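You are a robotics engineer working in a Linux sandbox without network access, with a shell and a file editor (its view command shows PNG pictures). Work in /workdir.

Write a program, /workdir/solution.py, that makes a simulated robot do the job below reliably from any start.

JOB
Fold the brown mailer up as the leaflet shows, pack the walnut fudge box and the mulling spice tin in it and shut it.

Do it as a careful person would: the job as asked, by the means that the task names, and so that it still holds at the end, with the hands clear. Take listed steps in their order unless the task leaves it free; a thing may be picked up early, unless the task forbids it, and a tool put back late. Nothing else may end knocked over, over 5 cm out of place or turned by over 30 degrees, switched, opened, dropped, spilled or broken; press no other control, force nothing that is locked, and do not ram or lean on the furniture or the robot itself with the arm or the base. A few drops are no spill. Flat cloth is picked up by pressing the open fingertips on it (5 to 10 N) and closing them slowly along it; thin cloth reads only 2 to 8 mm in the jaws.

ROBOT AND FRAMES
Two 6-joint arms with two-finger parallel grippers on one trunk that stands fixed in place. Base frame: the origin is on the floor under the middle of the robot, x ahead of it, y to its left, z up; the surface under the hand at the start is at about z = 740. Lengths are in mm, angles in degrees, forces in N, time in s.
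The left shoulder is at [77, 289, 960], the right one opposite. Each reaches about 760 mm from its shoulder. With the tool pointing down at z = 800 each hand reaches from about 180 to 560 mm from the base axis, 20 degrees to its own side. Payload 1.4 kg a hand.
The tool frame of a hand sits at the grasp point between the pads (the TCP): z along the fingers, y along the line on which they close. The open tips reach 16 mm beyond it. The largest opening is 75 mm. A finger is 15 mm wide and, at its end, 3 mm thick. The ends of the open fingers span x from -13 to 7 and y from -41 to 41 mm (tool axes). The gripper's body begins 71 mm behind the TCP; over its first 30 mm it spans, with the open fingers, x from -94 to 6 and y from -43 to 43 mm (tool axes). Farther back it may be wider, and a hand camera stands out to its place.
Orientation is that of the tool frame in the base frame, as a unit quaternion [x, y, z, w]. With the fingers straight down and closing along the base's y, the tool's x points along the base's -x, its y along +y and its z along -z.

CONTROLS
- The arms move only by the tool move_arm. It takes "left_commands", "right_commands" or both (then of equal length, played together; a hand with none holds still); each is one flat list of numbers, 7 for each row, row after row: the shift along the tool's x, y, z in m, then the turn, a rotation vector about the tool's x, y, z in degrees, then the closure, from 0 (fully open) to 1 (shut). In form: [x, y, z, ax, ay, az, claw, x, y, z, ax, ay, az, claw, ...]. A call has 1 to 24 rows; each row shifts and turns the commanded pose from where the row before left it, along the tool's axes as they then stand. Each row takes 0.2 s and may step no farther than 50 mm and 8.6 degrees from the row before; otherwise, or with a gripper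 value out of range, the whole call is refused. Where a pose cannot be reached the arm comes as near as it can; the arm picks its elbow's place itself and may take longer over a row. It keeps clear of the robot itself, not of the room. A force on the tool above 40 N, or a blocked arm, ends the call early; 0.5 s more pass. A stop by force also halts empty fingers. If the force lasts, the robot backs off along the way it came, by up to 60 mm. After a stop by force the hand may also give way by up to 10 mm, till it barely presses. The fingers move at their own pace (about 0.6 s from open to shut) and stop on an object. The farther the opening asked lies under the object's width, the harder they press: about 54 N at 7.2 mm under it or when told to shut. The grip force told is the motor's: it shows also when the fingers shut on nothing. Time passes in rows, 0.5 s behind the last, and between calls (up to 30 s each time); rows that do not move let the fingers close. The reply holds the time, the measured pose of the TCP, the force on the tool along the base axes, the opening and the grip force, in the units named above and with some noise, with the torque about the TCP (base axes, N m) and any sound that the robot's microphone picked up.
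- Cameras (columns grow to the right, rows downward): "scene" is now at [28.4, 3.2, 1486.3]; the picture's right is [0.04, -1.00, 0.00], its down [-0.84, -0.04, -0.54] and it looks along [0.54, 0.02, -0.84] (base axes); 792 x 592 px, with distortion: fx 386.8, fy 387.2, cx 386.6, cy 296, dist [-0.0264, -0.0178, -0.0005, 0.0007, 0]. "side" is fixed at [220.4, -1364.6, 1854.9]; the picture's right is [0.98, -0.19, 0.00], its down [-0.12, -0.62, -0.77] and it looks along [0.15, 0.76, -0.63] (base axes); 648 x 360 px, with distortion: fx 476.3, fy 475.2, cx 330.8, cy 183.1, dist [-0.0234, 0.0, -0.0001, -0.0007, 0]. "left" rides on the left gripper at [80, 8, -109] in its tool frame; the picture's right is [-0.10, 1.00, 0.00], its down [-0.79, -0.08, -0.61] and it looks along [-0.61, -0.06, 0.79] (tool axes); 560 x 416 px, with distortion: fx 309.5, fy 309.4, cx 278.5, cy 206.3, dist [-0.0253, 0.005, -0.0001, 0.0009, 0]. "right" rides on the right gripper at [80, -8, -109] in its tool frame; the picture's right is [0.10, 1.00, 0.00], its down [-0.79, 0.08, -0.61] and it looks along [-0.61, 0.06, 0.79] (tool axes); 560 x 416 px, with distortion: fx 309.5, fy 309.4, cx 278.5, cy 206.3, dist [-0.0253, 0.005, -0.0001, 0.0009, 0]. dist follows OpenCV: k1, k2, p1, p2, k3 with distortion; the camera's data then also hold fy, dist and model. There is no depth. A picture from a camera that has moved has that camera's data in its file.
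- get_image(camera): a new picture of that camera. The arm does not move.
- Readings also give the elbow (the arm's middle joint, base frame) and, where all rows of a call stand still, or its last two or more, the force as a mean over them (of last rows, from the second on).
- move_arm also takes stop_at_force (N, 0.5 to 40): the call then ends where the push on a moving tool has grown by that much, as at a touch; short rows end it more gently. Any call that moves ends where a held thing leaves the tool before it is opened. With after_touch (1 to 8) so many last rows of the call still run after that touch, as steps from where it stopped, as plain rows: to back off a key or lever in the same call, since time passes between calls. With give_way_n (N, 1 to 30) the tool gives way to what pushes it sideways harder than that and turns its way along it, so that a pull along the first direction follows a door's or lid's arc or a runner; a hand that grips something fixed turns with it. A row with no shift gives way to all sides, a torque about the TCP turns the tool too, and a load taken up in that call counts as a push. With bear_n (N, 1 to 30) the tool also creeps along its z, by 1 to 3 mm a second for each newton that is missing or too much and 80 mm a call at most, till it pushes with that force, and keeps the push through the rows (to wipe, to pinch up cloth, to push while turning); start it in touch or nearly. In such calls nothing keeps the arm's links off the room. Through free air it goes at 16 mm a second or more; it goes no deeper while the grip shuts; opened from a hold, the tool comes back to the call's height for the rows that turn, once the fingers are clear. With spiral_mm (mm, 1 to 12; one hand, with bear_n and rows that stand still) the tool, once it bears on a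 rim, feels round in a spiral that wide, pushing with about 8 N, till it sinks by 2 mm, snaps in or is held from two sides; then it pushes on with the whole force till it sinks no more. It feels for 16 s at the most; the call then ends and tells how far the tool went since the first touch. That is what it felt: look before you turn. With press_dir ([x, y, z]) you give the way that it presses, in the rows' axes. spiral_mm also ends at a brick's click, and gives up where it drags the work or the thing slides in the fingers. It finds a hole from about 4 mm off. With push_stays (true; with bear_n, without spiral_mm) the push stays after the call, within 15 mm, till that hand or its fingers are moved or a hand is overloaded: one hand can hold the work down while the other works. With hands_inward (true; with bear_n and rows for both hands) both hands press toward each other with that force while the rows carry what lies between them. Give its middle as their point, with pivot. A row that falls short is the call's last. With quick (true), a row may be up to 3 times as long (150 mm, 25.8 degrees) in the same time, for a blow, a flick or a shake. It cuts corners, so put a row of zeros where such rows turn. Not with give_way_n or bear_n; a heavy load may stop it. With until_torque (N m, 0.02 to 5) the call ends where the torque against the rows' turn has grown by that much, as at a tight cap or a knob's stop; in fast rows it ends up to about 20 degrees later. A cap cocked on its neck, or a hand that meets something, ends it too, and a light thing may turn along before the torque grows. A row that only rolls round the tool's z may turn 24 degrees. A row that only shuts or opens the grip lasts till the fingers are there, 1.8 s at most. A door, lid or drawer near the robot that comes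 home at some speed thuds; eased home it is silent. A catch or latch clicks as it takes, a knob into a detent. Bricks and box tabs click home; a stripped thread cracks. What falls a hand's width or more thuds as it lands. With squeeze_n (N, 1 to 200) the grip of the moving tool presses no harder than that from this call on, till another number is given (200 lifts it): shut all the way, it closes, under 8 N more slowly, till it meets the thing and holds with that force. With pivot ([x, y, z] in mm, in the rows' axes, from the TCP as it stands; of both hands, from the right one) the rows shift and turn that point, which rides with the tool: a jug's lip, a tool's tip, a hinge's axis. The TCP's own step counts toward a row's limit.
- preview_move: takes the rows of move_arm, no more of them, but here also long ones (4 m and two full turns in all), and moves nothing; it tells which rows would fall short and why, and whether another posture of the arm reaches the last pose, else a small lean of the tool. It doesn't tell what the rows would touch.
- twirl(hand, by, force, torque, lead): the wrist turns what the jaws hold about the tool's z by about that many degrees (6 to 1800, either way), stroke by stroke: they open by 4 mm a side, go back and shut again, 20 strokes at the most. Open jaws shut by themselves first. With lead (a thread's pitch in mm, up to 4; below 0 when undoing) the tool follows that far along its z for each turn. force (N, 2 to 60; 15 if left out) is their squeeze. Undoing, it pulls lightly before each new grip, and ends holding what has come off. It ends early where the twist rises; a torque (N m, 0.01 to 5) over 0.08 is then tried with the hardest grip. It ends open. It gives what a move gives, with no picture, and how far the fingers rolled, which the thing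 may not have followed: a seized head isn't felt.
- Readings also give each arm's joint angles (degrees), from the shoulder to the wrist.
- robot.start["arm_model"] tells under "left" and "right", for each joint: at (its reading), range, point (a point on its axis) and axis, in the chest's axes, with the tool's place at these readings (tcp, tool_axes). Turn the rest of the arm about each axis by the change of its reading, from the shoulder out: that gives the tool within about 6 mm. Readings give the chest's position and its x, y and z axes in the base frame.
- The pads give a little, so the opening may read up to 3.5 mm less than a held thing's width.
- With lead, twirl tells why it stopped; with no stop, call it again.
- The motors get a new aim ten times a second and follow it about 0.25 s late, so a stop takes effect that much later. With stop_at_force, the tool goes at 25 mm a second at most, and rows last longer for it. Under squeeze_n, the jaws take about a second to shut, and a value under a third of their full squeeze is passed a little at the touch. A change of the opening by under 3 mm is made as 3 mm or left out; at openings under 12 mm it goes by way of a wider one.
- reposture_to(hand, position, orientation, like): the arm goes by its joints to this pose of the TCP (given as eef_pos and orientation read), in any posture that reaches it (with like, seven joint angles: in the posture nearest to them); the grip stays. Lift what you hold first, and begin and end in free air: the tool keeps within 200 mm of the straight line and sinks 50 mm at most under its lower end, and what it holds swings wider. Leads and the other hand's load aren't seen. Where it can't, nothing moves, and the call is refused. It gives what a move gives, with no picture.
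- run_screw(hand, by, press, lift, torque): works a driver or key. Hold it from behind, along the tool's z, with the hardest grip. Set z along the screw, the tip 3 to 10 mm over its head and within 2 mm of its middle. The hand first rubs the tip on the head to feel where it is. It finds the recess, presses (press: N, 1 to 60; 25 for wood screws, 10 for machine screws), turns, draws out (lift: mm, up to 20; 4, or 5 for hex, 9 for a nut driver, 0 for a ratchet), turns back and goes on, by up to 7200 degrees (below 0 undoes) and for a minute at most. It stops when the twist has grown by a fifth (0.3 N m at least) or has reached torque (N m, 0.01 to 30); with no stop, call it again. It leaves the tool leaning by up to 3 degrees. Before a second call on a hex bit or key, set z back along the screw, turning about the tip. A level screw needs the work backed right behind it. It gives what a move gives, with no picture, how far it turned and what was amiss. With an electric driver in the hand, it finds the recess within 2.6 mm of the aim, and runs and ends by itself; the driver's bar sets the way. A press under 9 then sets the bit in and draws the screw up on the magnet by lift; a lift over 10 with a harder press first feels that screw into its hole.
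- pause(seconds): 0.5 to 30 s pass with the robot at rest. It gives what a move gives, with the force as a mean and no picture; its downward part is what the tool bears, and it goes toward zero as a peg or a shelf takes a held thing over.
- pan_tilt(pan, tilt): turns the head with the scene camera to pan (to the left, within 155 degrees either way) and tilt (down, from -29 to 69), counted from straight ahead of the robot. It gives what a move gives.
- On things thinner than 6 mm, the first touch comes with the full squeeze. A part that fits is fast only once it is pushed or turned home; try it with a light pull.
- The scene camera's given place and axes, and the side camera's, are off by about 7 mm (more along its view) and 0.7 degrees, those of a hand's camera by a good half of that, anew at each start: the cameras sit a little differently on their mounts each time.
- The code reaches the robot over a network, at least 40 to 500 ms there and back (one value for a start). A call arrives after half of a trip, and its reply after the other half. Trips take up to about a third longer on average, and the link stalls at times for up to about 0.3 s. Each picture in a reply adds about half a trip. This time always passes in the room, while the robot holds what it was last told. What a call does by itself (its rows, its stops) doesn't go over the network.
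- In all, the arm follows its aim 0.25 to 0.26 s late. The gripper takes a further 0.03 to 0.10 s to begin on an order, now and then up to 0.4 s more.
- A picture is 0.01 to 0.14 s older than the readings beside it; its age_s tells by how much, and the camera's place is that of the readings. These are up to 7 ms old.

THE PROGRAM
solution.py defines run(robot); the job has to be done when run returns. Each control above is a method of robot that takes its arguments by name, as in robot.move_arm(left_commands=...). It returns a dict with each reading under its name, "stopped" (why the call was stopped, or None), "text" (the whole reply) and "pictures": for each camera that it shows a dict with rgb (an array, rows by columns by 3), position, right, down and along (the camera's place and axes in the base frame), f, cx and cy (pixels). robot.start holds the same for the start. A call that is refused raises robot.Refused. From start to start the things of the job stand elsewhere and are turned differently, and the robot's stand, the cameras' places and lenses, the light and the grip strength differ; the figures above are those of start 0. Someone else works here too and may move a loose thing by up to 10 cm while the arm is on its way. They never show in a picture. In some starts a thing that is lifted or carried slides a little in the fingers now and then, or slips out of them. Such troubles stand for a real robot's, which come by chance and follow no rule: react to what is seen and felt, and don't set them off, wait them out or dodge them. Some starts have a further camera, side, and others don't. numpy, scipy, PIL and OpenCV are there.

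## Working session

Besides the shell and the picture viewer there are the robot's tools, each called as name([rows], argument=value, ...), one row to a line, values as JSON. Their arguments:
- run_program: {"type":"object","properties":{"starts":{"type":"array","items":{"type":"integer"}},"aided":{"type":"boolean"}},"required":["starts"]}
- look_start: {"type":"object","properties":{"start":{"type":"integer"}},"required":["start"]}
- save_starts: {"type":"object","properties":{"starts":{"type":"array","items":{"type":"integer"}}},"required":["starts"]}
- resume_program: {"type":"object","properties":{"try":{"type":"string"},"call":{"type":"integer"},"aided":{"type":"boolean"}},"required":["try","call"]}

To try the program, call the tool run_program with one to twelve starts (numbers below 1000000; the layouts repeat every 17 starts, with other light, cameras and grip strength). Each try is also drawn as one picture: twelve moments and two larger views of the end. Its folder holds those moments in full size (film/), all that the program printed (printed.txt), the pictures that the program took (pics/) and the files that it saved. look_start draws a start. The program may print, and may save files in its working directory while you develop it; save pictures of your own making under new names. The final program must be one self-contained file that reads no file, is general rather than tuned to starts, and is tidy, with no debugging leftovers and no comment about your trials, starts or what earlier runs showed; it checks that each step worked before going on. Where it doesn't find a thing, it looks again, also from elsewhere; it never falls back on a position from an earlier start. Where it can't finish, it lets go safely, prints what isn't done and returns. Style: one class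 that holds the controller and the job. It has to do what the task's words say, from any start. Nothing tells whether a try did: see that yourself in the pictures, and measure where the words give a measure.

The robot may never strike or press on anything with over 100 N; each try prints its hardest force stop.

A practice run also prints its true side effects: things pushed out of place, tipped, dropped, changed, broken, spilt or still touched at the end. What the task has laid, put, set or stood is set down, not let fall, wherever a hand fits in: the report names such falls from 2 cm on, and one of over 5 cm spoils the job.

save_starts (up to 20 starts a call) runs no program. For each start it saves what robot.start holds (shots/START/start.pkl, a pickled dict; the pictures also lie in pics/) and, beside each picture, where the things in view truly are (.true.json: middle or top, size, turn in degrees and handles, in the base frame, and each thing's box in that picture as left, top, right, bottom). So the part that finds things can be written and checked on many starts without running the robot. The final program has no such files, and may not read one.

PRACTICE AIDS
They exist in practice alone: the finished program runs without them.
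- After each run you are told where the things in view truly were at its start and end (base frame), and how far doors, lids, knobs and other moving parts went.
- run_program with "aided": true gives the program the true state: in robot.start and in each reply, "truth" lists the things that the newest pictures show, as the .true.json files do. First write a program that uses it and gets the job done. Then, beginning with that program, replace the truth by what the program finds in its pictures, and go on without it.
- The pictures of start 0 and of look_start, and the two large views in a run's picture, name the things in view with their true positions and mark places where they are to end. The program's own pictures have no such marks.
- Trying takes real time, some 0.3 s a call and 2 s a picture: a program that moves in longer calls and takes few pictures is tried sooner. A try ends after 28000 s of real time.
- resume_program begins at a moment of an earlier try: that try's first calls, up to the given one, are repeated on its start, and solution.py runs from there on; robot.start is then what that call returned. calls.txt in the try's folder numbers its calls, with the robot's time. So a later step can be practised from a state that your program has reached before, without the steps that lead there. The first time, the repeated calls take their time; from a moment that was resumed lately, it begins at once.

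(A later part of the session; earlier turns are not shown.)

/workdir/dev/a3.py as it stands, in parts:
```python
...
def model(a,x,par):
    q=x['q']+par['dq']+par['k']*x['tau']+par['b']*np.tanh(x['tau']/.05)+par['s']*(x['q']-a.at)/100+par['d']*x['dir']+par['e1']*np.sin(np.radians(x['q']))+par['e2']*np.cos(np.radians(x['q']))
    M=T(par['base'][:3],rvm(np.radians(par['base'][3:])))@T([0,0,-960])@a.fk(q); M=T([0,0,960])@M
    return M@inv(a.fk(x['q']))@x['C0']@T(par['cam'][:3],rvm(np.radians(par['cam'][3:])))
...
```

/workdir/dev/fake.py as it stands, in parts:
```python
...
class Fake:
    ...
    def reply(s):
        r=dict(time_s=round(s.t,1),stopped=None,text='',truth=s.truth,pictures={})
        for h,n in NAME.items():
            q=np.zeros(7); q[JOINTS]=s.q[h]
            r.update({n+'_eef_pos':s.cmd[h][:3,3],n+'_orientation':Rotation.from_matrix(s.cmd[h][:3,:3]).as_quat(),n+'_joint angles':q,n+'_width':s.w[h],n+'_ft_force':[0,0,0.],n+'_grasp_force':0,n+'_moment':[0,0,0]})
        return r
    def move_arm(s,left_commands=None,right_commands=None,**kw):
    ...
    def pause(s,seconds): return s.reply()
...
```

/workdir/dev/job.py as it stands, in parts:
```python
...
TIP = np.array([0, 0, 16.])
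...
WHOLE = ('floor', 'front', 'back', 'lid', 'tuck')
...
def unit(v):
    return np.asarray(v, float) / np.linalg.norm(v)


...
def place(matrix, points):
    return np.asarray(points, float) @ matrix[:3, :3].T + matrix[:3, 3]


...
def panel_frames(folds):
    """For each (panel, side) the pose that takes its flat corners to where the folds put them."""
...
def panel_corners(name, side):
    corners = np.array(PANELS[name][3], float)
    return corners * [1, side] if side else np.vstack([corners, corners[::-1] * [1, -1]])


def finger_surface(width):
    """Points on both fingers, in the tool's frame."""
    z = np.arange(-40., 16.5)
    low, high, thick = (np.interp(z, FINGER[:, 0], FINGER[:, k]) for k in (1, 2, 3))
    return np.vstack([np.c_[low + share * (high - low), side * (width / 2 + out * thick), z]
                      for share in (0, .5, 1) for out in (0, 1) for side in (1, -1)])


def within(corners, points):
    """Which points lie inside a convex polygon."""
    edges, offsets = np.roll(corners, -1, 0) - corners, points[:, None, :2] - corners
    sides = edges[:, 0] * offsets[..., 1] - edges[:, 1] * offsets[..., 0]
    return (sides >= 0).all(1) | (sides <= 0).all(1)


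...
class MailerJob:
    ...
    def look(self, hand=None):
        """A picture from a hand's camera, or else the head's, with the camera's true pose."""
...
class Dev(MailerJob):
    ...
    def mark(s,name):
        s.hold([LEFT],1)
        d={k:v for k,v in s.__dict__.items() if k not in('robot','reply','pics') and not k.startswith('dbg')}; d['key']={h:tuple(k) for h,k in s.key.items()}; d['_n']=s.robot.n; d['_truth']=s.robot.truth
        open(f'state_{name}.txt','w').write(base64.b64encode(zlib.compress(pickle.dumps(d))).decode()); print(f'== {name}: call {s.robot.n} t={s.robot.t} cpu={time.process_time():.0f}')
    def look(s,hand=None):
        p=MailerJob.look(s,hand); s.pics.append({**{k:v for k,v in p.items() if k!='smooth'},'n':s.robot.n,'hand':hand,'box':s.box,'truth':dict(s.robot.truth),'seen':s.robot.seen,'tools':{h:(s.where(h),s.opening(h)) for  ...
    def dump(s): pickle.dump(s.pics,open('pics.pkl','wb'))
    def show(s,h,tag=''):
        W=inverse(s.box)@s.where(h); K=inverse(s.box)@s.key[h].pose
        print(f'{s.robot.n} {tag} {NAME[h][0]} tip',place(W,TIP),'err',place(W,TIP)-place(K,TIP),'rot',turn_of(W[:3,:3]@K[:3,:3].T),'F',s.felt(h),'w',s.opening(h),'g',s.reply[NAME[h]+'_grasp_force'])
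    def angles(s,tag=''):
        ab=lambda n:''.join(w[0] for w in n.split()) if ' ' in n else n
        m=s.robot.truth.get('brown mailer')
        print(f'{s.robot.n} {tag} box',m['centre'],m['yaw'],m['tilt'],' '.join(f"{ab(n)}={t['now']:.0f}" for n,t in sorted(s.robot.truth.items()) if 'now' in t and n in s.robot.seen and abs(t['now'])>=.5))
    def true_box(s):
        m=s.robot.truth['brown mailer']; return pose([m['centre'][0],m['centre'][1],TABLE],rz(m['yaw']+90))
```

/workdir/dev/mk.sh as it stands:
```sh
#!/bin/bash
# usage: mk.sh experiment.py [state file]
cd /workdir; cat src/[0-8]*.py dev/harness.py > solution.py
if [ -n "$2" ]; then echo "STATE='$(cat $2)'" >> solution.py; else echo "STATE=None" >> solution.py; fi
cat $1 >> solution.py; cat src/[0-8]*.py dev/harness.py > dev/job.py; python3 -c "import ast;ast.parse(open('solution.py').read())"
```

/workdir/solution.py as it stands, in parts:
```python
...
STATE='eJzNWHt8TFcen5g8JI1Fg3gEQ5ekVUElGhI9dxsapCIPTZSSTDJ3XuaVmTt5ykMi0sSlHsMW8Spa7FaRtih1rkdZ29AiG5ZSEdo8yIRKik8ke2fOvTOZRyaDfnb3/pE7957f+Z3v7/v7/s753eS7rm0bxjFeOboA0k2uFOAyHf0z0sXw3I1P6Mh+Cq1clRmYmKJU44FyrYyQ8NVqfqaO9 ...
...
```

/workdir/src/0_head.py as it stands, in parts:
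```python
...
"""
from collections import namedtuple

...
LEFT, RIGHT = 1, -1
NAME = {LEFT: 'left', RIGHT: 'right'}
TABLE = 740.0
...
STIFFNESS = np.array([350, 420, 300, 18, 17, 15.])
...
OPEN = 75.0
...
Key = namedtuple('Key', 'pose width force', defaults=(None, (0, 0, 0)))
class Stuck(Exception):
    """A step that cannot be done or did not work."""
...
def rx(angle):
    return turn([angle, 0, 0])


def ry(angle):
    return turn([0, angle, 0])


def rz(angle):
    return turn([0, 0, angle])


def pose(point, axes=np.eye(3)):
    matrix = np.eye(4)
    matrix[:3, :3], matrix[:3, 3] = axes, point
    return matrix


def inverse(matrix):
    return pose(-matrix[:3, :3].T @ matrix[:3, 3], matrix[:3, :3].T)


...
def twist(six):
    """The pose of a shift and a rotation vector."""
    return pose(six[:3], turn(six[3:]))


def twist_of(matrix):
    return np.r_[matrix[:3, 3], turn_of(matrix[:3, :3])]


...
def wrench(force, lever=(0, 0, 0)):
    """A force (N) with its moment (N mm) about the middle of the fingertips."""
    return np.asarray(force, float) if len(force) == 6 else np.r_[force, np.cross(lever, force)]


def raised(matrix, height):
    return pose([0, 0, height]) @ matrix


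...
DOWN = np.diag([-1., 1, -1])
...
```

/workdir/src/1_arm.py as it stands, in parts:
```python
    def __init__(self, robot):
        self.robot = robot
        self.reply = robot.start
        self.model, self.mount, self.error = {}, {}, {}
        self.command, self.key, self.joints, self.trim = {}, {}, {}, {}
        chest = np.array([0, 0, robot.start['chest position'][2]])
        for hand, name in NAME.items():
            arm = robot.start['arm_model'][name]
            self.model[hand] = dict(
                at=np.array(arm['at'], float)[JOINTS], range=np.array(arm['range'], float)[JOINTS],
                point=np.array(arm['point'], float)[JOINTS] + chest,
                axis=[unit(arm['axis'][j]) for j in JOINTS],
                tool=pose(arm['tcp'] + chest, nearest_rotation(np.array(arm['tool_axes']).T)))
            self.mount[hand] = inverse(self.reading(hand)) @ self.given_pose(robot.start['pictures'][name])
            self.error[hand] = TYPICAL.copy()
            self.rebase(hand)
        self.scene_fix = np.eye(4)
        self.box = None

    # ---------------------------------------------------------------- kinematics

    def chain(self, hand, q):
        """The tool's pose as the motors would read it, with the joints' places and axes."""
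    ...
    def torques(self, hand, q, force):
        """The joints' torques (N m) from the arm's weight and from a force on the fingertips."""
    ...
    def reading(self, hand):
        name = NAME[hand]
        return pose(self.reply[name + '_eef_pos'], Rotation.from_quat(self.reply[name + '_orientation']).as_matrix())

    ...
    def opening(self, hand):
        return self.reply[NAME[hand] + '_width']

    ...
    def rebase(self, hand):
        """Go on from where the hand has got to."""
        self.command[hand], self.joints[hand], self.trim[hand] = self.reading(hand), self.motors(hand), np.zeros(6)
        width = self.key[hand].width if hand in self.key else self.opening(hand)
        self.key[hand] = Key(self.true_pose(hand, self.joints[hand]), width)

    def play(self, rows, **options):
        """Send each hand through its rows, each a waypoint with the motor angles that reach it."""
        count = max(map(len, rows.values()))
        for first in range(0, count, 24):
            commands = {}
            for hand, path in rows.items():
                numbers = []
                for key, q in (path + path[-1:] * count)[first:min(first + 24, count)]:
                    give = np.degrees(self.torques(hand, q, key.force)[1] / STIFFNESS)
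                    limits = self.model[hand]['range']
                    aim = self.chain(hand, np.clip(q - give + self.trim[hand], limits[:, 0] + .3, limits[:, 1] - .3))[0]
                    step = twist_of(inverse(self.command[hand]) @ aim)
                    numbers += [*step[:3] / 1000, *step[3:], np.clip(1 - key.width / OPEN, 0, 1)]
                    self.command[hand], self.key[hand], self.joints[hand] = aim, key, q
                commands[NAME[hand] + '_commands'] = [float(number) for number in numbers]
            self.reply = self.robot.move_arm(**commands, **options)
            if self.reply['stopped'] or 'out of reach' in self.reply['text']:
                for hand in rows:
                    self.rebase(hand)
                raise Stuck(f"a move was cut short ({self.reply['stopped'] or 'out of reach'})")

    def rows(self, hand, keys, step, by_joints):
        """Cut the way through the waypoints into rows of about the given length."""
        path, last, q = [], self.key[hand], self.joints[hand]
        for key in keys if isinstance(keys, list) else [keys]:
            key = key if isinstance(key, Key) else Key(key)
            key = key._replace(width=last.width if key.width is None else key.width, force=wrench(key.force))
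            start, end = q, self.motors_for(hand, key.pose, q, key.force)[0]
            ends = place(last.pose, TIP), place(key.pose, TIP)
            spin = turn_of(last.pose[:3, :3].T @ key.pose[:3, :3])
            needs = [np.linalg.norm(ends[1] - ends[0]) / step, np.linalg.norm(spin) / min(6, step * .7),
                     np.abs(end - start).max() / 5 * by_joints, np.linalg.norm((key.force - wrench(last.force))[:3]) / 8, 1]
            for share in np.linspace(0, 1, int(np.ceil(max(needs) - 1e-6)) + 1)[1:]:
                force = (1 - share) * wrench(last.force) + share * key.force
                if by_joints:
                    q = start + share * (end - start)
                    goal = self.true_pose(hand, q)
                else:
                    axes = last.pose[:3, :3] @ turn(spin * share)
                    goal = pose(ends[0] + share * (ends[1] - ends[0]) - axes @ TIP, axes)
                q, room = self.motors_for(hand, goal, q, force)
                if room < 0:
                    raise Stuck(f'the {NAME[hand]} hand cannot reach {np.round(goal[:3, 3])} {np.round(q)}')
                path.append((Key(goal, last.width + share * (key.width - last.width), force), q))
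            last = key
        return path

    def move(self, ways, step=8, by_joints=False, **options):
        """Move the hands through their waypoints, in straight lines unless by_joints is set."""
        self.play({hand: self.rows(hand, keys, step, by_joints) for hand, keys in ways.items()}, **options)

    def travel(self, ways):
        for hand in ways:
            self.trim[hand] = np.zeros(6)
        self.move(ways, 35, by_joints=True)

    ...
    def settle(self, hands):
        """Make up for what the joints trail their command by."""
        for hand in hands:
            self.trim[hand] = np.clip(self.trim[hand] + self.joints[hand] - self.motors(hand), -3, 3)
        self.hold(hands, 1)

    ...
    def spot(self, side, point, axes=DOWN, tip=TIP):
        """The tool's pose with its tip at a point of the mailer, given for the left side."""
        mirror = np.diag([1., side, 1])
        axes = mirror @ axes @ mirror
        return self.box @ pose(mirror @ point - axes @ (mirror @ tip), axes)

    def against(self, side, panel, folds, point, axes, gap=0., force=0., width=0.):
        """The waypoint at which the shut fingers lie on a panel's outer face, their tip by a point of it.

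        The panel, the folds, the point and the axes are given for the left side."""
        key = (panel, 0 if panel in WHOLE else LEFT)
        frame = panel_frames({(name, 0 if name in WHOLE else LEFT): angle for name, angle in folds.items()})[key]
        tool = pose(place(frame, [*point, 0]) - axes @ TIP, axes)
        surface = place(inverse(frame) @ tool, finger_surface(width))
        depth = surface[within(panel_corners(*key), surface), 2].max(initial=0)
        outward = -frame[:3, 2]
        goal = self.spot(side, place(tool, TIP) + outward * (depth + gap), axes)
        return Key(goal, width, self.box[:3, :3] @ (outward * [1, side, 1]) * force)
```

View /workdir/runs/019_start9/film.png

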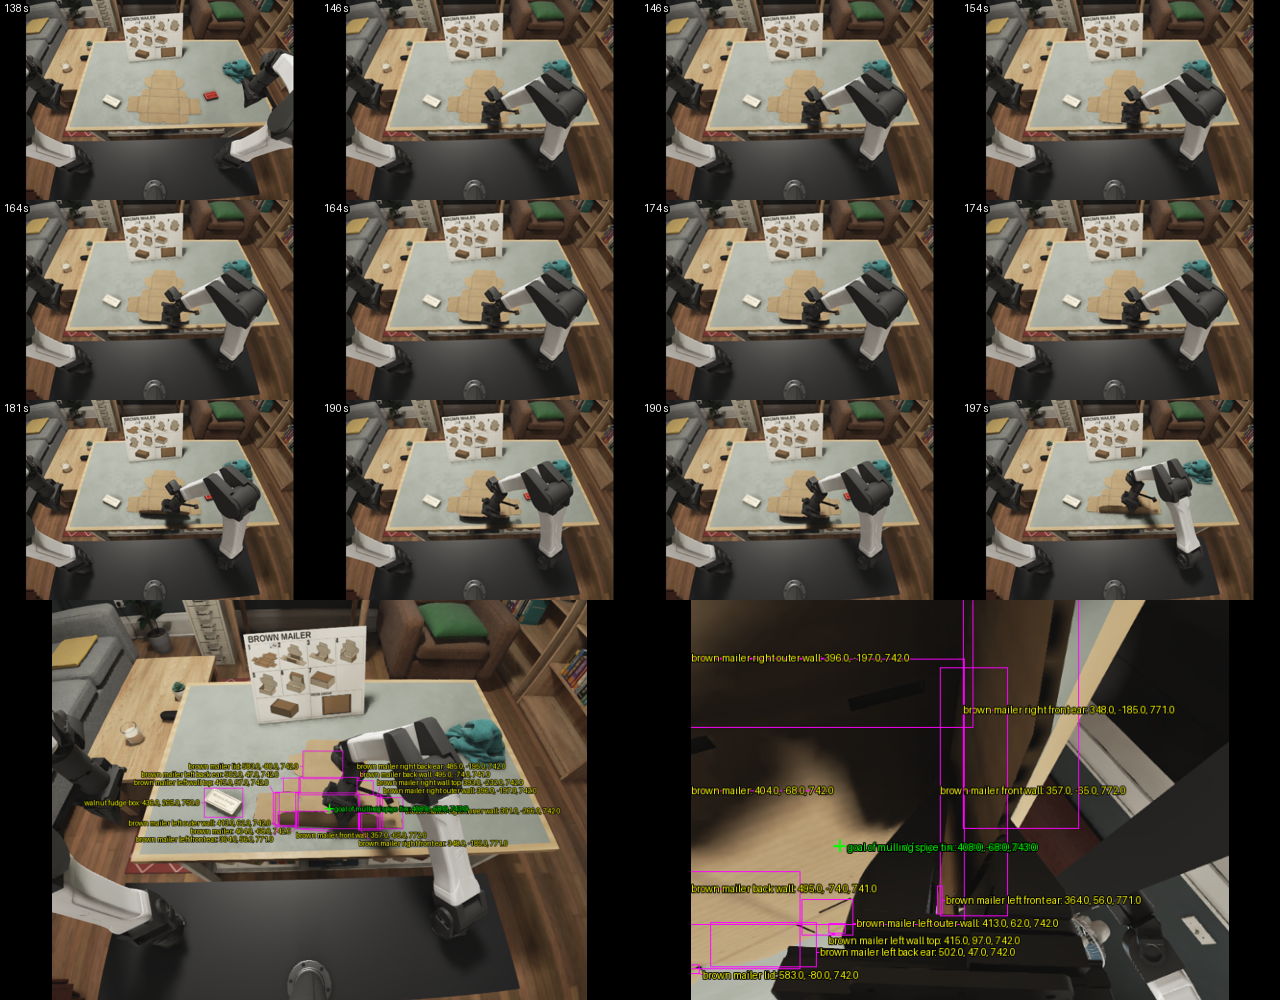

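```bash
cd /workdir; python3 - <<'E'
import re
s=open('src/1_arm.py').read()
old=s[s.index("    def play(self, rows, **options):"):s.index("    def rows(self, hand")]
new='''    def play(self, rows, **options):
        """Send each hand through its rows, each a waypoint with the motor angles that reach it.

        Card that slips from between the jaws does not end the move, but is noted in self.slipped."""
        count, done, self.slipped = max(map(len, rows.values())), 0, False
        while done < count:
            commands = {}
            for hand, path in rows.items():
                numbers = []
                for key, q in (path + path[-1:] * count)[done:min(done + 24, count)]:
                    give = np.degrees(self.torques(hand, q, key.force)[1] / STIFFNESS)
                    limits = self.model[hand]['range']
                    aim = self.chain(hand, np.clip(q - give + self.trim[hand], limits[:, 0] + .3, limits[:, 1] - .3))[0]
                    step = twist_of(inverse(self.command[hand]) @ aim)
                    step /= max(1, np.linalg.norm(step[:3]) / 49, np.linalg.norm(step[3:]) / 8.4)
                    numbers += [*step[:3] / 1000, *step[3:], np.clip(1 - key.width / OPEN, 0, 1)]
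                    self.command[hand], self.key[hand], self.joints[hand] = self.command[hand] @ twist(step), key, q
                commands[NAME[hand] + '_commands'] = [float(number) for number in numbers]
            self.reply = self.robot.move_arm(**commands, **options)
            text = self.reply['text']
            if 'left the tool' in text:
                self.slipped, done = True, done + int(re.search(r'in row (\\d+)', text)[1])
                self.command.update({hand: self.reading(hand) for hand in rows})
            elif self.reply['stopped'] or 'out of reach' in text:
                for hand in rows:
                    self.rebase(hand)
                raise Stuck(f"a move was cut short ({self.reply['stopped'] or 'out of reach'})")
            else:
                done += 24

'''
s=s.replace(old,new); open('src/1_arm.py','w').write(s)
h=open('src/0_head.py').read().replace("from collections import namedtuple","import re\nfrom collections import namedtuple").replace("        self.box = None\n","        self.box = None\n        self.slipped = False\n"); open('src/0_head.py','w').write(h)
E
cat > dev/e12.py <<'E'
def run(robot):
    j=Dev(robot,STATE); h=RIGHT; phi=22
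    j.box=pose([405.2,-68.2,TABLE],rz(-4.1))
    def K(th,w,cmd=None,dz=-.5,F=22,share=1):
        tip=np.array([5,w/2+1.2,16]); G=j.spot(h,[-52,45,3+dz],ry(th)@rx(-phi)@rz(-90)@DOWN,tip)
        return Key(G,w if cmd is None else cmd,wrench([0,0,F],share*G[:3,:3]@(tip*[1,h,0])))
    now=lambda: j.robot.truth['front wall']['now']
    j.travel({h:[K(-2.4,73,73,60,0),K(-2.4,73,73,8,0)]}); j.settle([h])
    j.move({h:[K(-2.4,73,73,0,0),K(-2.4,73,share=0)]},3)
    j.move({h:[K(-2.4,70,60,share=.5)]*4},squeeze_n=10); j.show(h,'squeezed'); w=j.opening(h)+1
    for k,top in enumerate((22,45,45)):
        j.move({h:K(top,w,w-10)},3); j.angles(top)
        j.move({h:[K(top,75)]*3}); j.angles('open'); a=now()
        if k==2: break
        j.move({h:K(-1.5,75)},8); w=min(72,6+62.5*np.cos(np.radians(a))+1.5*np.sin(np.radians(a)))
        j.move({h:[K(-1.5,x) for x in np.arange(75,w+2,-6)]+[K(-1.5,w,w-10)]*3}); w=j.opening(h)+1
    j.move({h:[K(20,75,75,3,0),K(10,75,75,70,0)]},8); j.angles('free'); j.box=j.true_box(); j.mark('a')
    P=j.spot(LEFT,[35,60,3],rx(-35)@ry(-3)@DOWN,[3,0,16])
    j.travel({LEFT:[Key(raised(P,70),0),raised(P,8)]}); j.move({LEFT:[P,Key(raised(P,-.5),0,[0,0,20])]},3); j.show(LEFT,'hold')
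    a=33; A=lambda al,gap=0,F=0: j.against(h,'front',{'front':al},[-110,55],ry(np.interp(al,[30,120,150],[-35,-5,0]))@rx(-20)@rz(-90)@DOWN,gap,F)
    K0=A(a,7); j.travel({h:[K0._replace(pose=pose([-25,0,60])@K0.pose),K0._replace(pose=pose([-22,0,12])@K0.pose)]}); j.move({h:K0}); j.show(h,'under')
    for top,low in ((90,40),(120,55),(140,65),(160,75),(175,80)):
        j.move({h:[A(x,0,2.5) for x in np.arange(a,top+.1,(top-a)/np.ceil((top-a)/6))]},7); j.show(h,top); j.angles()
        j.move({h:[A(x,2) for x in np.arange(top,low-1,-5)]},12); j.angles('rest'); a=low
        if top==120:
            j.robot.pause(seconds=20); j.angles('later')
            j.move({h:[A(x,0,2.5) for x in np.arange(a,top+.1,5)]},7); j.angles('again'); j.robot.pause(seconds=25); j.show(h,'dwell'); j.angles('dwell')
            j.move({h:[A(x,2) for x in np.arange(top,low-1,-5)]},12); j.angles('rest')
    j.robot.pause(seconds=25); j.look(); j.angles('later'); j.mark('b'); j.dump()
E
dev/mk.sh dev/e12.py runs/016_start9/state_cal.txt; python3 dev/fake.py 9 | tail -5
```

```text
106 175 r tip [ -9.4 -56.4   8.4] err [-0.8 -1.4 -1.1] rot [-0.3  0.1 -0. ] F [0. 0. 0.] w 0.0 g 0
106  box [405.0, -68.0, 742.0] -94.0 0 
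107 rest box [405.0, -68.0, 742.0] -94.0 0 
109 later box [405.0, -68.0, 742.0] -94.0 0 
== b: call 110 t=94.7 cpu=1
```

resume_program(try="runs/016_start9", call=73, aided=true)

```text
start 9: the program crashed; ended at 185 s after 19 calls; force stops 0; side effects: gift box is still touched; picture: runs/020_start9/film.png
truly, at the start (base frame, mm): brown mailer middle [405.0, -68.0, 741.0], turned -94.0 degrees; walnut fudge box middle [436.0, 265.0, 750.0], turned -119.0 degrees; brown mailer inside top [409.0, -68.0, 743.0], turned -94.0 degrees; mulling spice tin middle [462.0, -382.0, 749.0], turned -77.0 degrees; brown mailer right outer wall middle [396.0, -198.0, 741.0], turned to -0.0 degrees (shut 90.0, open 0.0); brown mailer right front ear middle [307.0, -183.0, 741.0], turned to -0.0 degrees (shut 90.0, open 0.0); brown mailer right wall top middle [393.0, -233.0, 741.0], turned to 0.0 degrees (shut 90.0, open 0.0); brown mailer right inner wall middle [391.0, -267.0, 741.0], turned to 0.0 degrees (shut 90.0, open 0.0); brown mailer front wall middle [315.0, -62.0, 741.0], turned to 0.0 degrees (shut 90.0, open 0.0); brown mailer right back ear middle [485.0, -195.0, 741.0], turned to 0.0 degrees (shut 90.0, open 0.0); brown mailer back wall middle [495.0, -74.0, 741.0], turned to -0.0 degrees (shut 90.0, open 0.0); brown mailer right lid wing middle [577.0, -191.0, 741.0], turned to 0.0 degrees (shut 90.0, open 0.0); brown mailer left front ear middle [324.0, 59.0, 741.0], turned to -0.0 degrees (shut 90.0, open 0.0); brown mailer left outer wall middle [414.0, 61.0, 741.0], turned to -0.0 degrees (shut 90.0, open 0.0); brown mailer lid middle [584.0, -81.0, 741.0], turned to -0.0 degrees (shut 90.0, open 0.0); brown mailer left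 back ear middle [502.0, 47.0, 741.0], turned to 0.0 degrees (shut 90.0, open 0.0)
truly, at the end (base frame, mm): brown mailer middle [403.0, -68.0, 741.0], turned -94.0 degrees; walnut fudge box middle [436.0, 265.0, 750.0], turned -119.0 degrees; brown mailer inside top [407.0, -69.0, 743.0], turned -94.0 degrees; mulling spice tin middle [462.0, -382.0, 749.0], turned -77.0 degrees; brown mailer left outer wall middle [412.0, 61.0, 742.0], turned to 0.0 degrees (shut 90.0, open 0.0); brown mailer left back ear middle [500.0, 47.0, 742.0], turned to 0.0 degrees (shut 90.0, open 0.0); brown mailer back wall middle [494.0, -74.0, 741.0], turned to -0.0 degrees (shut 90.0, open 0.0); brown mailer right front ear middle [310.0, -183.0, 756.0], turned to 0.0 degrees (shut 90.0, open 0.0); brown mailer front wall middle [317.0, -62.0, 757.0], turned to 28.8 degrees (shut 90.0, open 0.0); brown mailer left wall top middle [414.0, 96.0, 742.0], turned to -0.0 degrees (shut 90.0, open 0.0); brown mailer left front ear middle [326.0, 58.0, 756.0], turned to 0.0 degrees (shut 90.0, open 0.0); brown mailer left inner wall middle [417.0, 130.0, 742.0], turned to 0.0 degrees (shut 90.0, open 0.0); brown mailer left lid wing middle [590.0, 30.0, 742.0], turned to 0.0 degrees (shut 90.0, open 0.0); brown mailer lid middle [582.0, -80.0, 742.0], turned to 0.0 degrees (shut 90.0, open 0.0); brown mailer right outer wall middle [394.0, -198.0, 742.0], turned to 0.0 degrees (shut 90.0, open 0.0); brown mailer right wall top middle [392.0, -233.0, 742.0], turned to 0.1 degrees (shut 90.0, open 0.0)
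truly, parts that move: brown mailer right outer wall turns from 90 (shut) to 0 (open) degrees: -0 at the start, -0 to -0 on the way, 0 at the end; brown mailer right front ear turns from 90 (shut) to 0 (open) degrees: -0 at the start, -0 to -0 on the way, 0 at the end; brown mailer right wall top turns from 90 (shut) to 0 (open) degrees: 0 at the start, 0 to 0.1 on the way, 0.1 at the end; brown mailer right inner wall turns from 90 (shut) to 0 (open) degrees: 0 at the start, 0 to 0 on the way, -0 at the end; brown mailer front wall turns from 90 (shut) to 0 (open) degrees: 0 at the start, 0 to 62.6 on the way, 28.8 at the end; brown mailer right back ear turns from 90 (shut) to 0 (open) degrees: 0 at the start, 0 to 0 on the way, 0 at the end; brown mailer back wall turns from 90 (shut) to 0 (open) degrees: -0 at the start, -0.1 to -0 on the way, -0 at the end; brown mailer right lid wing turns from 90 (shut) to 0 (open) degrees: 0 at the start, 0 to 0 on the way, 0 at the end
77 squeezed r tip [-91.  -41.9   2.8] err [-2.7 -1.6 -0. ] rot [-0.3  0.5  0.1] F [-1.3  0.1 25.3] w 66.6 g 6.6
78 22 box [403.0, -68.0, 741.0] -94.0 0 fw=26
79 open box [403.0, -68.0, 742.0] -94.0 0 fw=6
82 45 box [403.0, -68.0, 741.0] -94.0 0 fw=54
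83 open box [403.0, -68.0, 742.0] -94.0 0 fw=22
86 45 box [402.0, -68.0, 741.0] -94.0 0 fw=63
87 open box [402.0, -68.0, 742.0] -94.0 0 fw=29
88 free box [403.0, -68.0, 742.0] -94.0 0 fw=29
== a: call 89 t=175.8 cpu=0
91 hold l tip [38.6 59.7  2.7] err [ 0.6 -0.4  0.1] rot [-0.5 -0.3 -0. ] F [ 1.9 -0.2 16.7] w 0.0 g 45.5
  [92] right hand out of reach, approached as far as the arm can: row 13 (row 13: the arm would meet the robot's body; short by 6.0 mm and 0.0 degrees)
Traceback (most recent call last):
  File "solution.py", line 614, in run
    K0=A(a,7); j.travel({h:[K0._replace(pose=pose([-25,0,60])@K0.pose),K0._replace(pose=pose([-22,0,12])@K0.pose)]}); j.move({h:K0}); j.show(h,'under')
               ~~~~~~~~^^^^^^^^^^^^^^^^^^^^^^^^^^^^^^^^^^^^^^^^^^^^^^^^^^^^^^^^^^^^^^^^^^^^^^^^^^^^^^^^^^^^^^^^^^^^^
  File "solution.py", line 340, in travel
    self.move(ways, 35, by_joints=True)
    ~~~~~~~~~^^^^^^^^^^^^^^^^^^^^^^^^^^
  File "solution.py", line 335, in move
    self.play({hand: self.rows(hand, keys, step, by_joints) for hand, keys in ways.items()}, **options)
    ~~~~~~~~~^^^^^^^^^^^^^^^^^^^^^^^^^^^^^^^^^^^^^^^^^^^^^^^^^^^^^^^^^^^^^^^^^^^^^^^^^^^^^^^^^^^^^^^^^^
  File "solution.py", line 303, in play
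    raise Stuck(f"a move was cut short ({self.reply['stopped'] or 'out of reach'})")
<run_path>.Stuck: a move was cut short (out of reach)
```

```bash
cd /workdir; cat > dev/e13.py <<'E'
def run(robot):
    j=Dev(robot,STATE); h=RIGHT
    P=j.spot(LEFT,[35,60,3],rx(-35)@ry(-3)@DOWN,[3,0,16])
    j.travel({LEFT:[Key(raised(P,70),0),raised(P,8)]}); j.move({LEFT:[P,Key(raised(P,-.5),0,[0,0,20])]},3); j.show(LEFT,'hold')
    a=29; A=lambda al,gap=0,F=0: j.against(h,'front',{'front':al},[-110,55],ry(np.interp(al,[30,120,150],[-18,-5,0]))@rx(-20)@rz(-90)@DOWN,gap,F)
    K0=A(a,5); j.travel({h:[K0._replace(pose=pose([-10,0,60])@K0.pose),K0._replace(pose=pose([-10,0,5])@K0.pose)]}); j.move({h:K0}); j.show(h,'under')
    for top,low in ((90,40),(120,55),(140,65),(160,75),(175,80)):
        j.move({h:[A(x,0,2.5) for x in np.arange(a,top+.1,(top-a)/np.ceil((top-a)/6))]},7); j.show(h,top); j.angles()
        j.move({h:[A(x,2) for x in np.arange(top,low-1,-5)]},12); j.angles('rest'); a=low
        if top==120:
            j.robot.pause(seconds=20); j.angles('later')
            j.move({h:[A(x,0,2.5) for x in np.arange(a,top+.1,5)]},7); j.angles('again'); j.robot.pause(seconds=25); j.show(h,'dwell'); j.angles('dwell')
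            j.move({h:[A(x,2) for x in np.arange(top,low-1,-5)]},12); j.angles('rest')
    j.robot.pause(seconds=25); j.look(); j.angles('later'); j.mark('b'); j.dump()
E
dev/mk.sh dev/e13.py runs/020_start9/state_a.txt; python3 dev/fake.py 9 | tail -2
```

```text
109 later box [403.0, -68.0, 742.0] -94.0 0 fw=29
== b: call 110 t=56.9 cpu=1
```

resume_program(try="runs/020_start9", call=89, aided=true)

```text
start 9: the program crashed; ended at 186 s after 4 calls; force stops 1, the hardest at 49 N; side effects: gift box is still touched; gift box front is still touched; picture: runs/021_start9/film.png
truly, at the start (base frame, mm): brown mailer middle [405.0, -68.0, 741.0], turned -94.0 degrees; walnut fudge box middle [436.0, 265.0, 750.0], turned -119.0 degrees; brown mailer inside top [409.0, -68.0, 743.0], turned -94.0 degrees; mulling spice tin middle [462.0, -382.0, 749.0], turned -77.0 degrees; brown mailer right outer wall middle [396.0, -198.0, 741.0], turned to -0.0 degrees (shut 90.0, open 0.0); brown mailer right front ear middle [307.0, -183.0, 741.0], turned to -0.0 degrees (shut 90.0, open 0.0); brown mailer right wall top middle [393.0, -233.0, 741.0], turned to 0.0 degrees (shut 90.0, open 0.0); brown mailer right inner wall middle [391.0, -267.0, 741.0], turned to 0.0 degrees (shut 90.0, open 0.0); brown mailer front wall middle [315.0, -62.0, 741.0], turned to 0.0 degrees (shut 90.0, open 0.0); brown mailer right back ear middle [485.0, -195.0, 741.0], turned to 0.0 degrees (shut 90.0, open 0.0); brown mailer back wall middle [495.0, -74.0, 741.0], turned to -0.0 degrees (shut 90.0, open 0.0); brown mailer right lid wing middle [577.0, -191.0, 741.0], turned to 0.0 degrees (shut 90.0, open 0.0); brown mailer left front ear middle [324.0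, 59.0, 741.0], turned to -0.0 degrees (shut 90.0, open 0.0); brown mailer left outer wall middle [414.0, 61.0, 741.0], turned to -0.0 degrees (shut 90.0, open 0.0); brown mailer lid middle [584.0, -81.0, 741.0], turned to -0.0 degrees (shut 90.0, open 0.0); brown mailer left back ear middle [502.0, 47.0, 741.0], turned to 0.0 degrees (shut 90.0, open 0.0)
truly, at the end (base frame, mm): brown mailer middle [403.0, -68.0, 742.0], turned -94.0 degrees; walnut fudge box middle [436.0, 265.0, 750.0], turned -119.0 degrees; brown mailer inside top [407.0, -69.0, 743.0], turned -94.0 degrees; mulling spice tin middle [462.0, -382.0, 749.0], turned -77.0 degrees; brown mailer left outer wall middle [412.0, 61.0, 742.0], turned to 0.0 degrees (shut 90.0, open 0.0); brown mailer right front ear middle [306.0, -183.0, 745.0], turned to 0.0 degrees (shut 90.0, open 0.0); brown mailer front wall middle [313.0, -62.0, 745.0], turned to 6.2 degrees (shut 90.0, open 0.0); brown mailer left back ear middle [500.0, 46.0, 742.0], turned to 0.0 degrees (shut 90.0, open 0.0); brown mailer back wall middle [493.0, -75.0, 742.0], turned to -0.1 degrees (shut 90.0, open 0.0); brown mailer left wall top middle [414.0, 96.0, 742.0], turned to -0.0 degrees (shut 90.0, open 0.0); brown mailer left front ear middle [323.0, 59.0, 745.0], turned to 0.0 degrees (shut 90.0, open 0.0); brown mailer left inner wall middle [417.0, 130.0, 742.0], turned to 0.0 degrees (shut 90.0, open 0.0); brown mailer right outer wall middle [394.0, -198.0, 742.0], turned to 0.0 degrees (shut 90.0, open 0.0); brown mailer left lid wing middle [590.0, 29.0, 742.0], turned to 0.0 degrees (shut 90.0, open 0.0); brown mailer lid middle [582.0, -81.0, 742.0], turned to 0.0 degrees (shut 90.0, open 0.0); brown mailer right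 wall top middle [392.0, -233.0, 742.0], turned to 0.1 degrees (shut 90.0, open 0.0)
truly, parts that move: brown mailer right outer wall turns from 90 (shut) to 0 (open) degrees: -0 at the start, -0 to -0 on the way, 0 at the end; brown mailer right front ear turns from 90 (shut) to 0 (open) degrees: -0 at the start, -0 to -0 on the way, 0 at the end; brown mailer right wall top turns from 90 (shut) to 0 (open) degrees: 0 at the start, 0 to 0.1 on the way, 0.1 at the end; brown mailer right inner wall turns from 90 (shut) to 0 (open) degrees: 0 at the start, 0 to 0 on the way, -0 at the end; brown mailer front wall turns from 90 (shut) to 0 (open) degrees: 0 at the start, 0 to 62.6 on the way, 6.2 at the end; brown mailer right back ear turns from 90 (shut) to 0 (open) degrees: 0 at the start, 0 to 0 on the way, 0 at the end; brown mailer back wall turns from 90 (shut) to 0 (open) degrees: -0 at the start, -0.1 to -0 on the way, -0.1 at the end; brown mailer right lid wing turns from 90 (shut) to 0 (open) degrees: 0 at the start, 0 to 0 on the way, 0 at the end
91 hold l tip [38.9 59.5  2.7] err [ 0.9 -0.6  0.1] rot [-0.1 -0.3 -0. ] F [ 2.7  0.  17.5] w 0.0 g 45.0
  [93] stops so far: 1, the hardest at 49 N | stopped in row 2 (right hand): the force on the tool passed its limit at 49 N (the readings are from after the stop); the commanded pose is now the measured one
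Traceback (most recent call last):
  File "solution.py", line 599, in run
    K0=A(a,5); j.travel({h:[K0._replace(pose=pose([-10,0,60])@K0.pose),K0._replace(pose=pose([-10,0,5])@K0.pose)]}); j.move({h:K0}); j.show(h,'under')
                                                                                                                     ~~~~~~^^^^^^^^
  File "solution.py", line 335, in move
    self.play({hand: self.rows(hand, keys, step, by_joints) for hand, keys in ways.items()}, **options)
    ~~~~~~~~~^^^^^^^^^^^^^^^^^^^^^^^^^^^^^^^^^^^^^^^^^^^^^^^^^^^^^^^^^^^^^^^^^^^^^^^^^^^^^^^^^^^^^^^^^^
  File "solution.py", line 303, in play
    raise Stuck(f"a move was cut short ({self.reply['stopped'] or 'out of reach'})")
<run_path>.Stuck: a move was cut short (stopped in row 2 (right hand): the force on the tool passed its limit at 49 N (the readings are from after the stop); the commanded pose is now the measured one)
```

```bash
cd /workdir; python3 - <<'E'
s=open('src/1_arm.py').read()
old=s[s.index("    def against(self"):]
new='''    def against(self, side, panel, folds, point, axes, away, gap=0., force=0., width=0.):
        """The waypoint at which the fingers, drawn from a point in the direction away, just touch a panel's outside.

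        The panel, the folds, the point and the directions are given for the left side."""
        key = (panel, 0 if panel in WHOLE else LEFT)
        frame = panel_frames({(name, 0 if name in WHOLE else LEFT): angle for name, angle in folds.items()})[key]
        surface = place(inverse(frame) @ pose(point - axes @ TIP, axes), finger_surface(width))
        way, shift = frame[:3, :3].T @ unit(away), 60.
        while shift > -60:
            moved = surface + way * shift
            if (moved[within(panel_corners(*key), moved), 2] > 0).any():
                break
            shift -= .25 if shift < 20 else 1
        goal = self.spot(side, point + unit(away) * (shift + gap), axes)
        return Key(goal, width, self.box[:3, :3] @ (unit(away) * [1, side, 1]) * force)
'''
open('src/1_arm.py','w').write(s.replace(old,new))
E
cat > dev/e13.py <<'E'
def run(robot):
    j=Dev(robot,STATE); h=RIGHT
    P=j.spot(LEFT,[35,60,3],rx(-35)@ry(-3)@DOWN,[3,0,16])
    j.travel({LEFT:[Key(raised(P,70),0),raised(P,8)]}); j.move({LEFT:[P,Key(raised(P,-.5),0,[0,0,20])]},3); j.show(LEFT,'hold')
    def A(al,gap=0,F=0):
        c,s=np.cos(np.radians(al)),np.sin(np.radians(al)); aw=[-1,0,0] if al<90 else [-s,0,-c]
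        return j.against(h,'front',{'front':al},np.array([-59-50*c,55,max(1.5+50*s-8*(al<90),1.5)]),ry(np.interp(al,[30,120,150],[-18,-5,0]))@rx(-20)@rz(-90)@DOWN,aw,gap,F)
    a=29
    for x in (29,45,60,90,120,150,175): print(x,place(inverse(j.box)@A(x).pose,TIP))
    K0=A(a,6); j.travel({h:[K0._replace(pose=pose([-10,0,60])@K0.pose),K0._replace(pose=pose([-5,0,5])@K0.pose)]}); j.move({h:K0}); j.show(h,'under')
    for top,low in ((90,40),(120,55),(140,65),(160,75),(175,80)):
        j.move({h:[A(x,0,2.5) for x in np.arange(a,top+.1,(top-a)/np.ceil((top-a)/6))]},7); j.show(h,top); j.angles()
        j.move({h:[A(x,2) for x in np.arange(top,low-1,-5)]},12); j.angles('rest'); a=low
        if top==120:
            j.robot.pause(seconds=20); j.angles('later')
            j.move({h:[A(x,0,2.5) for x in np.arange(a,top+.1,5)]},7); j.angles('again'); j.robot.pause(seconds=25); j.show(h,'dwell'); j.angles('dwell')
            j.move({h:[A(x,2) for x in np.arange(top,low-1,-5)]},12); j.angles('rest')
    j.robot.pause(seconds=25); j.look(); j.angles('later'); j.mark('b'); j.dump()
E
dev/mk.sh dev/e13.py runs/020_start9/state_a.txt; python3 dev/fake.py 9 | head -9
```

```text
91 hold l tip [ 28.7  86.1 -24.9] err [ -9.3  26.  -27.5] rot [8.3 0.7 0.3] F [0. 0. 0.] w 0.0 g 0
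29 [-115.   -55.    17.7]
45 [-105.4  -55.    28.9]
60 [-93.  -55.   36.8]
90 [-63.2 -55.   51.5]
120 [-37.9 -55.   47.1]
150 [-17.8 -55.   30.2]
175 [ -9.5 -55.    9.3]
93 under r tip [-121.   -55.    17.7] err [-0. -0. -0.] rot [-0.  0. -0.] F [0. 0. 0.] w 0.0 g 0
```

resume_program(try="runs/020_start9", call=89, aided=true)

```text
start 9: the program ran to its end; ended at 307 s after 21 calls; force stops 0; side effects: gift box is still touched; picture: runs/022_start9/film.png
truly, at the start (base frame, mm): brown mailer middle [405.0, -68.0, 741.0], turned -94.0 degrees; walnut fudge box middle [436.0, 265.0, 750.0], turned -119.0 degrees; brown mailer inside top [409.0, -68.0, 743.0], turned -94.0 degrees; mulling spice tin middle [462.0, -382.0, 749.0], turned -77.0 degrees; brown mailer right outer wall middle [396.0, -198.0, 741.0], turned to -0.0 degrees (shut 90.0, open 0.0); brown mailer right front ear middle [307.0, -183.0, 741.0], turned to -0.0 degrees (shut 90.0, open 0.0); brown mailer right wall top middle [393.0, -233.0, 741.0], turned to 0.0 degrees (shut 90.0, open 0.0); brown mailer right inner wall middle [391.0, -267.0, 741.0], turned to 0.0 degrees (shut 90.0, open 0.0); brown mailer front wall middle [315.0, -62.0, 741.0], turned to 0.0 degrees (shut 90.0, open 0.0); brown mailer right back ear middle [485.0, -195.0, 741.0], turned to 0.0 degrees (shut 90.0, open 0.0); brown mailer back wall middle [495.0, -74.0, 741.0], turned to -0.0 degrees (shut 90.0, open 0.0); brown mailer right lid wing middle [577.0, -191.0, 741.0], turned to 0.0 degrees (shut 90.0, open 0.0); brown mailer left front ear middle [324.0, 59.0, 741.0], turned to -0.0 degrees (shut 90.0, open 0.0); brown mailer left outer wall middle [414.0, 61.0, 741.0],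 turned to -0.0 degrees (shut 90.0, open 0.0); brown mailer lid middle [584.0, -81.0, 741.0], turned to -0.0 degrees (shut 90.0, open 0.0); brown mailer left back ear middle [502.0, 47.0, 741.0], turned to 0.0 degrees (shut 90.0, open 0.0)
truly, at the end (base frame, mm): brown mailer middle [403.0, -68.0, 741.0], turned -94.0 degrees; walnut fudge box middle [436.0, 265.0, 750.0], turned -119.0 degrees; brown mailer inside top [407.0, -69.0, 743.0], turned -94.0 degrees; mulling spice tin middle [462.0, -382.0, 749.0], turned -77.0 degrees; brown mailer left outer wall middle [412.0, 61.0, 742.0], turned to 0.0 degrees (shut 90.0, open 0.0); brown mailer right front ear middle [308.0, -184.0, 753.0], turned to 0.0 degrees (shut 90.0, open 0.0); brown mailer left back ear middle [500.0, 47.0, 742.0], turned to 0.0 degrees (shut 90.0, open 0.0); brown mailer front wall middle [315.0, -63.0, 753.0], turned to 21.4 degrees (shut 90.0, open 0.0); brown mailer back wall middle [494.0, -74.0, 741.0], turned to 0.0 degrees (shut 90.0, open 0.0); brown mailer left wall top middle [414.0, 96.0, 742.0], turned to -0.0 degrees (shut 90.0, open 0.0); brown mailer right outer wall middle [395.0, -198.0, 742.0], turned to 0.0 degrees (shut 90.0, open 0.0); brown mailer left front ear middle [324.0, 58.0, 753.0], turned to 0.0 degrees (shut 90.0, open 0.0); brown mailer left inner wall middle [416.0, 130.0, 742.0], turned to 0.0 degrees (shut 90.0, open 0.0); brown mailer right wall top middle [392.0, -233.0, 742.0], turned to 0.1 degrees (shut 90.0, open 0.0); brown mailer left lid wing middle [590.0, 30.0, 742.0], turned to 0.0 degrees (shut 90.0, open 0.0); brown mailer lid middle [582.0, -80.0, 741.0], turned to -0.0 degrees (shut 90.0, open 0.0)
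truly, parts that move: brown mailer right outer wall turns from 90 (shut) to 0 (open) degrees: -0 at the start, -0 to -0 on the way, 0 at the end; brown mailer right front ear turns from 90 (shut) to 0 (open) degrees: -0 at the start, -0 to -0 on the way, 0 at the end; brown mailer right wall top turns from 90 (shut) to 0 (open) degrees: 0 at the start, 0 to 0.1 on the way, 0.1 at the end; brown mailer right inner wall turns from 90 (shut) to 0 (open) degrees: 0 at the start, 0 to 0 on the way, -0 at the end; brown mailer front wall turns from 90 (shut) to 0 (open) degrees: 0 at the start, 0 to 28.8 on the way, 21.4 at the end; brown mailer right back ear turns from 90 (shut) to 0 (open) degrees: 0 at the start, 0 to 0 on the way, 0 at the end; brown mailer back wall turns from 90 (shut) to 0 (open) degrees: -0 at the start, -0 to -0 on the way, 0 at the end; brown mailer right lid wing turns from 90 (shut) to 0 (open) degrees: 0 at the start, 0 to 0 on the way, 0 at the end
91 hold l tip [38.5 59.6  2.7] err [ 0.5 -0.5  0.1] rot [-0.5 -0.3 -0. ] F [ 2.8 -0.1 17.4] w 0.0 g 45.0
29 [-115.   -55.    17.7]
45 [-105.4  -55.    28.9]
60 [-93.  -55.   36.8]
90 [-63.2 -55.   51.5]
120 [-37.9 -55.   47.1]
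150 [-17.8 -55.   30.2]
175 [ -9.5 -55.    9.3]
93 under r tip [-118.9  -54.8   18.2] err [2.1 0.2 0.5] rot [ 0.2 -0.3 -0.3] F [-1.2  1.1  3.8] w 8.0 g 0.1
94 90 r tip [-52.9 -53.1  54.1] err [10.3  1.9  2.6] rot [ 0.3 -2.1 -0.3] F [-2.5 -0.8  0.7] w 0.0 g 0.0
94  box [403.0, -68.0, 741.0] -94.0 0 fw=21
95 rest box [403.0, -68.0, 741.0] -94.0 0 fw=20
96 120 r tip [-29.1 -54.1  48.2] err [8.8 0.9 1.1] rot [ 0.1 -1.9 -0.2] F [-2.5 -1.3 -0.6] w 0.0 g 0.0
96  box [403.0, -68.0, 741.0] -94.0 0 fw=21
97 rest box [403.0, -68.0, 741.0] -94.0 0 fw=21
98 later box [403.0, -68.0, 741.0] -94.0 0 fw=21
99 again box [403.0, -68.0, 741.0] -94.0 0 fw=21
100 dwell r tip [-29.6 -53.7  48.4] err [8.3 1.3 1.4] rot [ 0.4 -2.1 -0.2] F [-1.3 -0.9 -0.4] w 0.0 g 0.1
100 dwell box [403.0, -68.0, 741.0] -94.0 0 fw=21
101 rest box [403.0, -68.0, 741.0] -94.0 0 fw=21
102 140 r tip [-16.8 -55.1  37.2] err [ 6.8 -0.1  0.1] rot [ 0.  -1.3 -0.5] F [-2.  -0.8  0.1] w 0.0 g 0.0
102  box [403.0, -68.0, 741.0] -94.0 0 fw=21
103 rest box [403.0, -68.0, 741.0] -94.0 0 fw=21
104 160 r tip [-10.3 -55.6  21.3] err [ 3.1 -0.6 -1. ] rot [-0.2 -0.6 -0.1] F [ 0.4 -0.6 -0.1] w 0.0 g 0.1
104  box [403.0, -68.0, 741.0] -94.0 0 fw=21
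105 rest box [403.0, -68.0, 741.0] -94.0 0 fw=21
106 175 r tip [ -8.8 -56.9   8.9] err [ 0.7 -1.9 -0.5] rot [-0.3 -0.1 -0.2] F [-0.1  0.4  1. ] w 0.0 g 0.1
106  box [403.0, -68.0, 741.0] -94.0 0 fw=21
107 rest box [403.0, -68.0, 741.0] -94.0 0 fw=21
109 later box [403.0, -68.0, 741.0] -94.0 0 fw=21
== b: call 110 t=307.1 cpu=2
```

View /workdir/runs/022_start9/film.png

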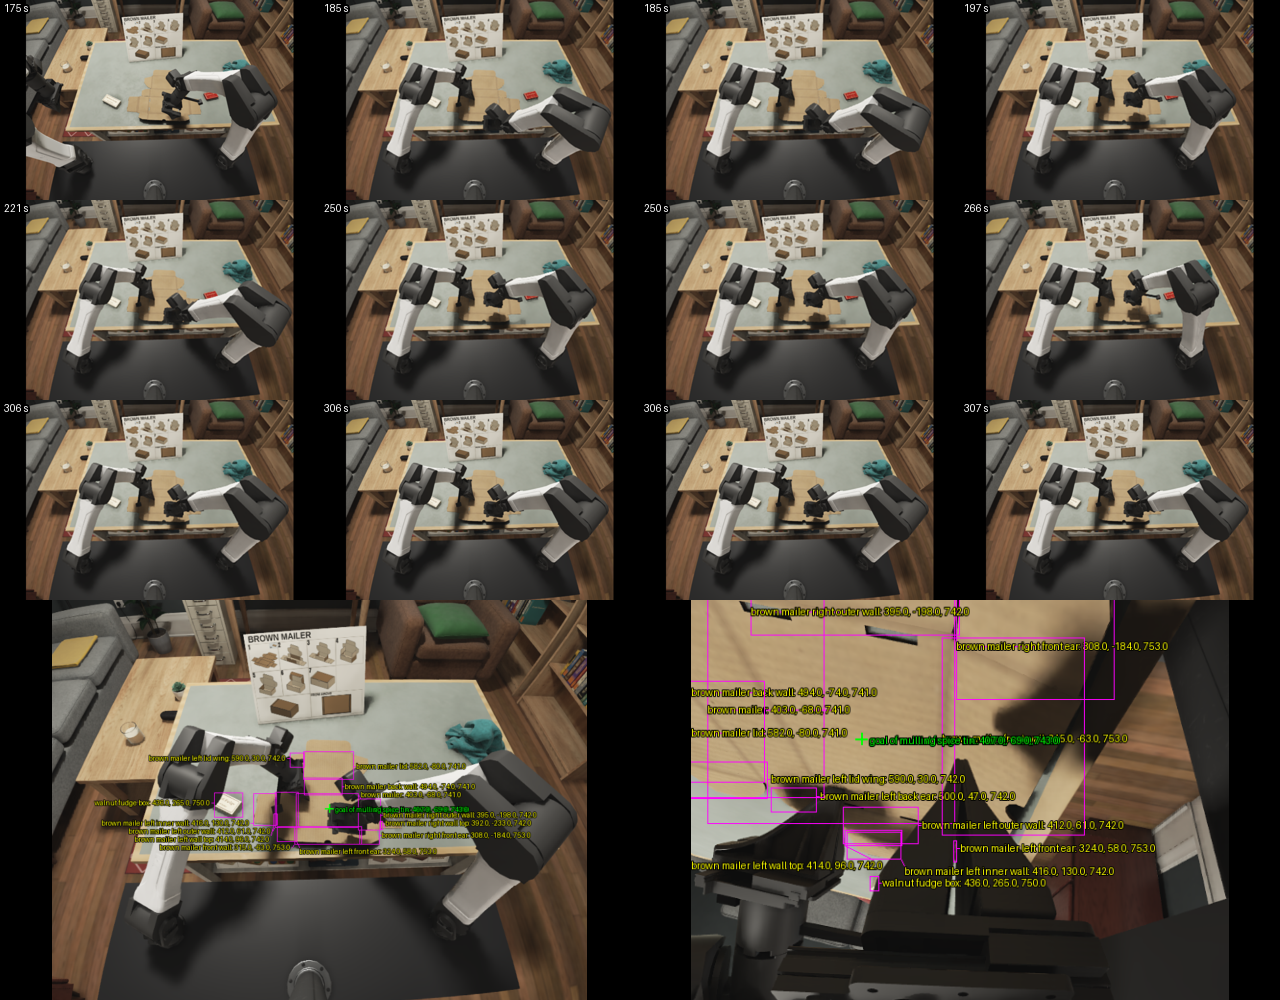

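```bash
cd /workdir; tail -22 runs/022_start9/calls.txt | cut -c1-200; ls runs/022_start9/film
```

```text
89 175.8 s move_arm
90 179.6 s move_arm
91 181.4 s move_arm
92 185.3 s move_arm
93 186.1 s move_arm
94 189.4 s move_arm
95 192.4 s move_arm
96 196.5 s move_arm
97 200.1 s move_arm
98 220.8 s pause
99 224.5 s move_arm
100 250.1 s pause
101 253.7 s move_arm
102 258.1 s move_arm
103 262.1 s move_arm
104 266.5 s move_arm
105 271.0 s move_arm
106 275.6 s move_arm
107 280.4 s move_arm
108 306.0 s pause
109 306.1 s get_image
110 307.1 s move_arm
00_175s.png
01_185s.png
02_185s.png
03_197s.png
04_221s.png
05_250s.png
06_250s.png
07_266s.png
08_306s.png
09_306s.png
10_306s.png
11_307s.png
```

```bash
cd /workdir; sed -i 's|    a=29$|    a=29; j.hold([h],3,0,squeeze_n=200)|; /for x in (29,45/d' dev/e13.py; dev/mk.sh dev/e13.py runs/020_start9/state_a.txt; python3 dev/fake.py 9 | tail -1
```

```text
== b: call 111 t=58.4 cpu=3
```

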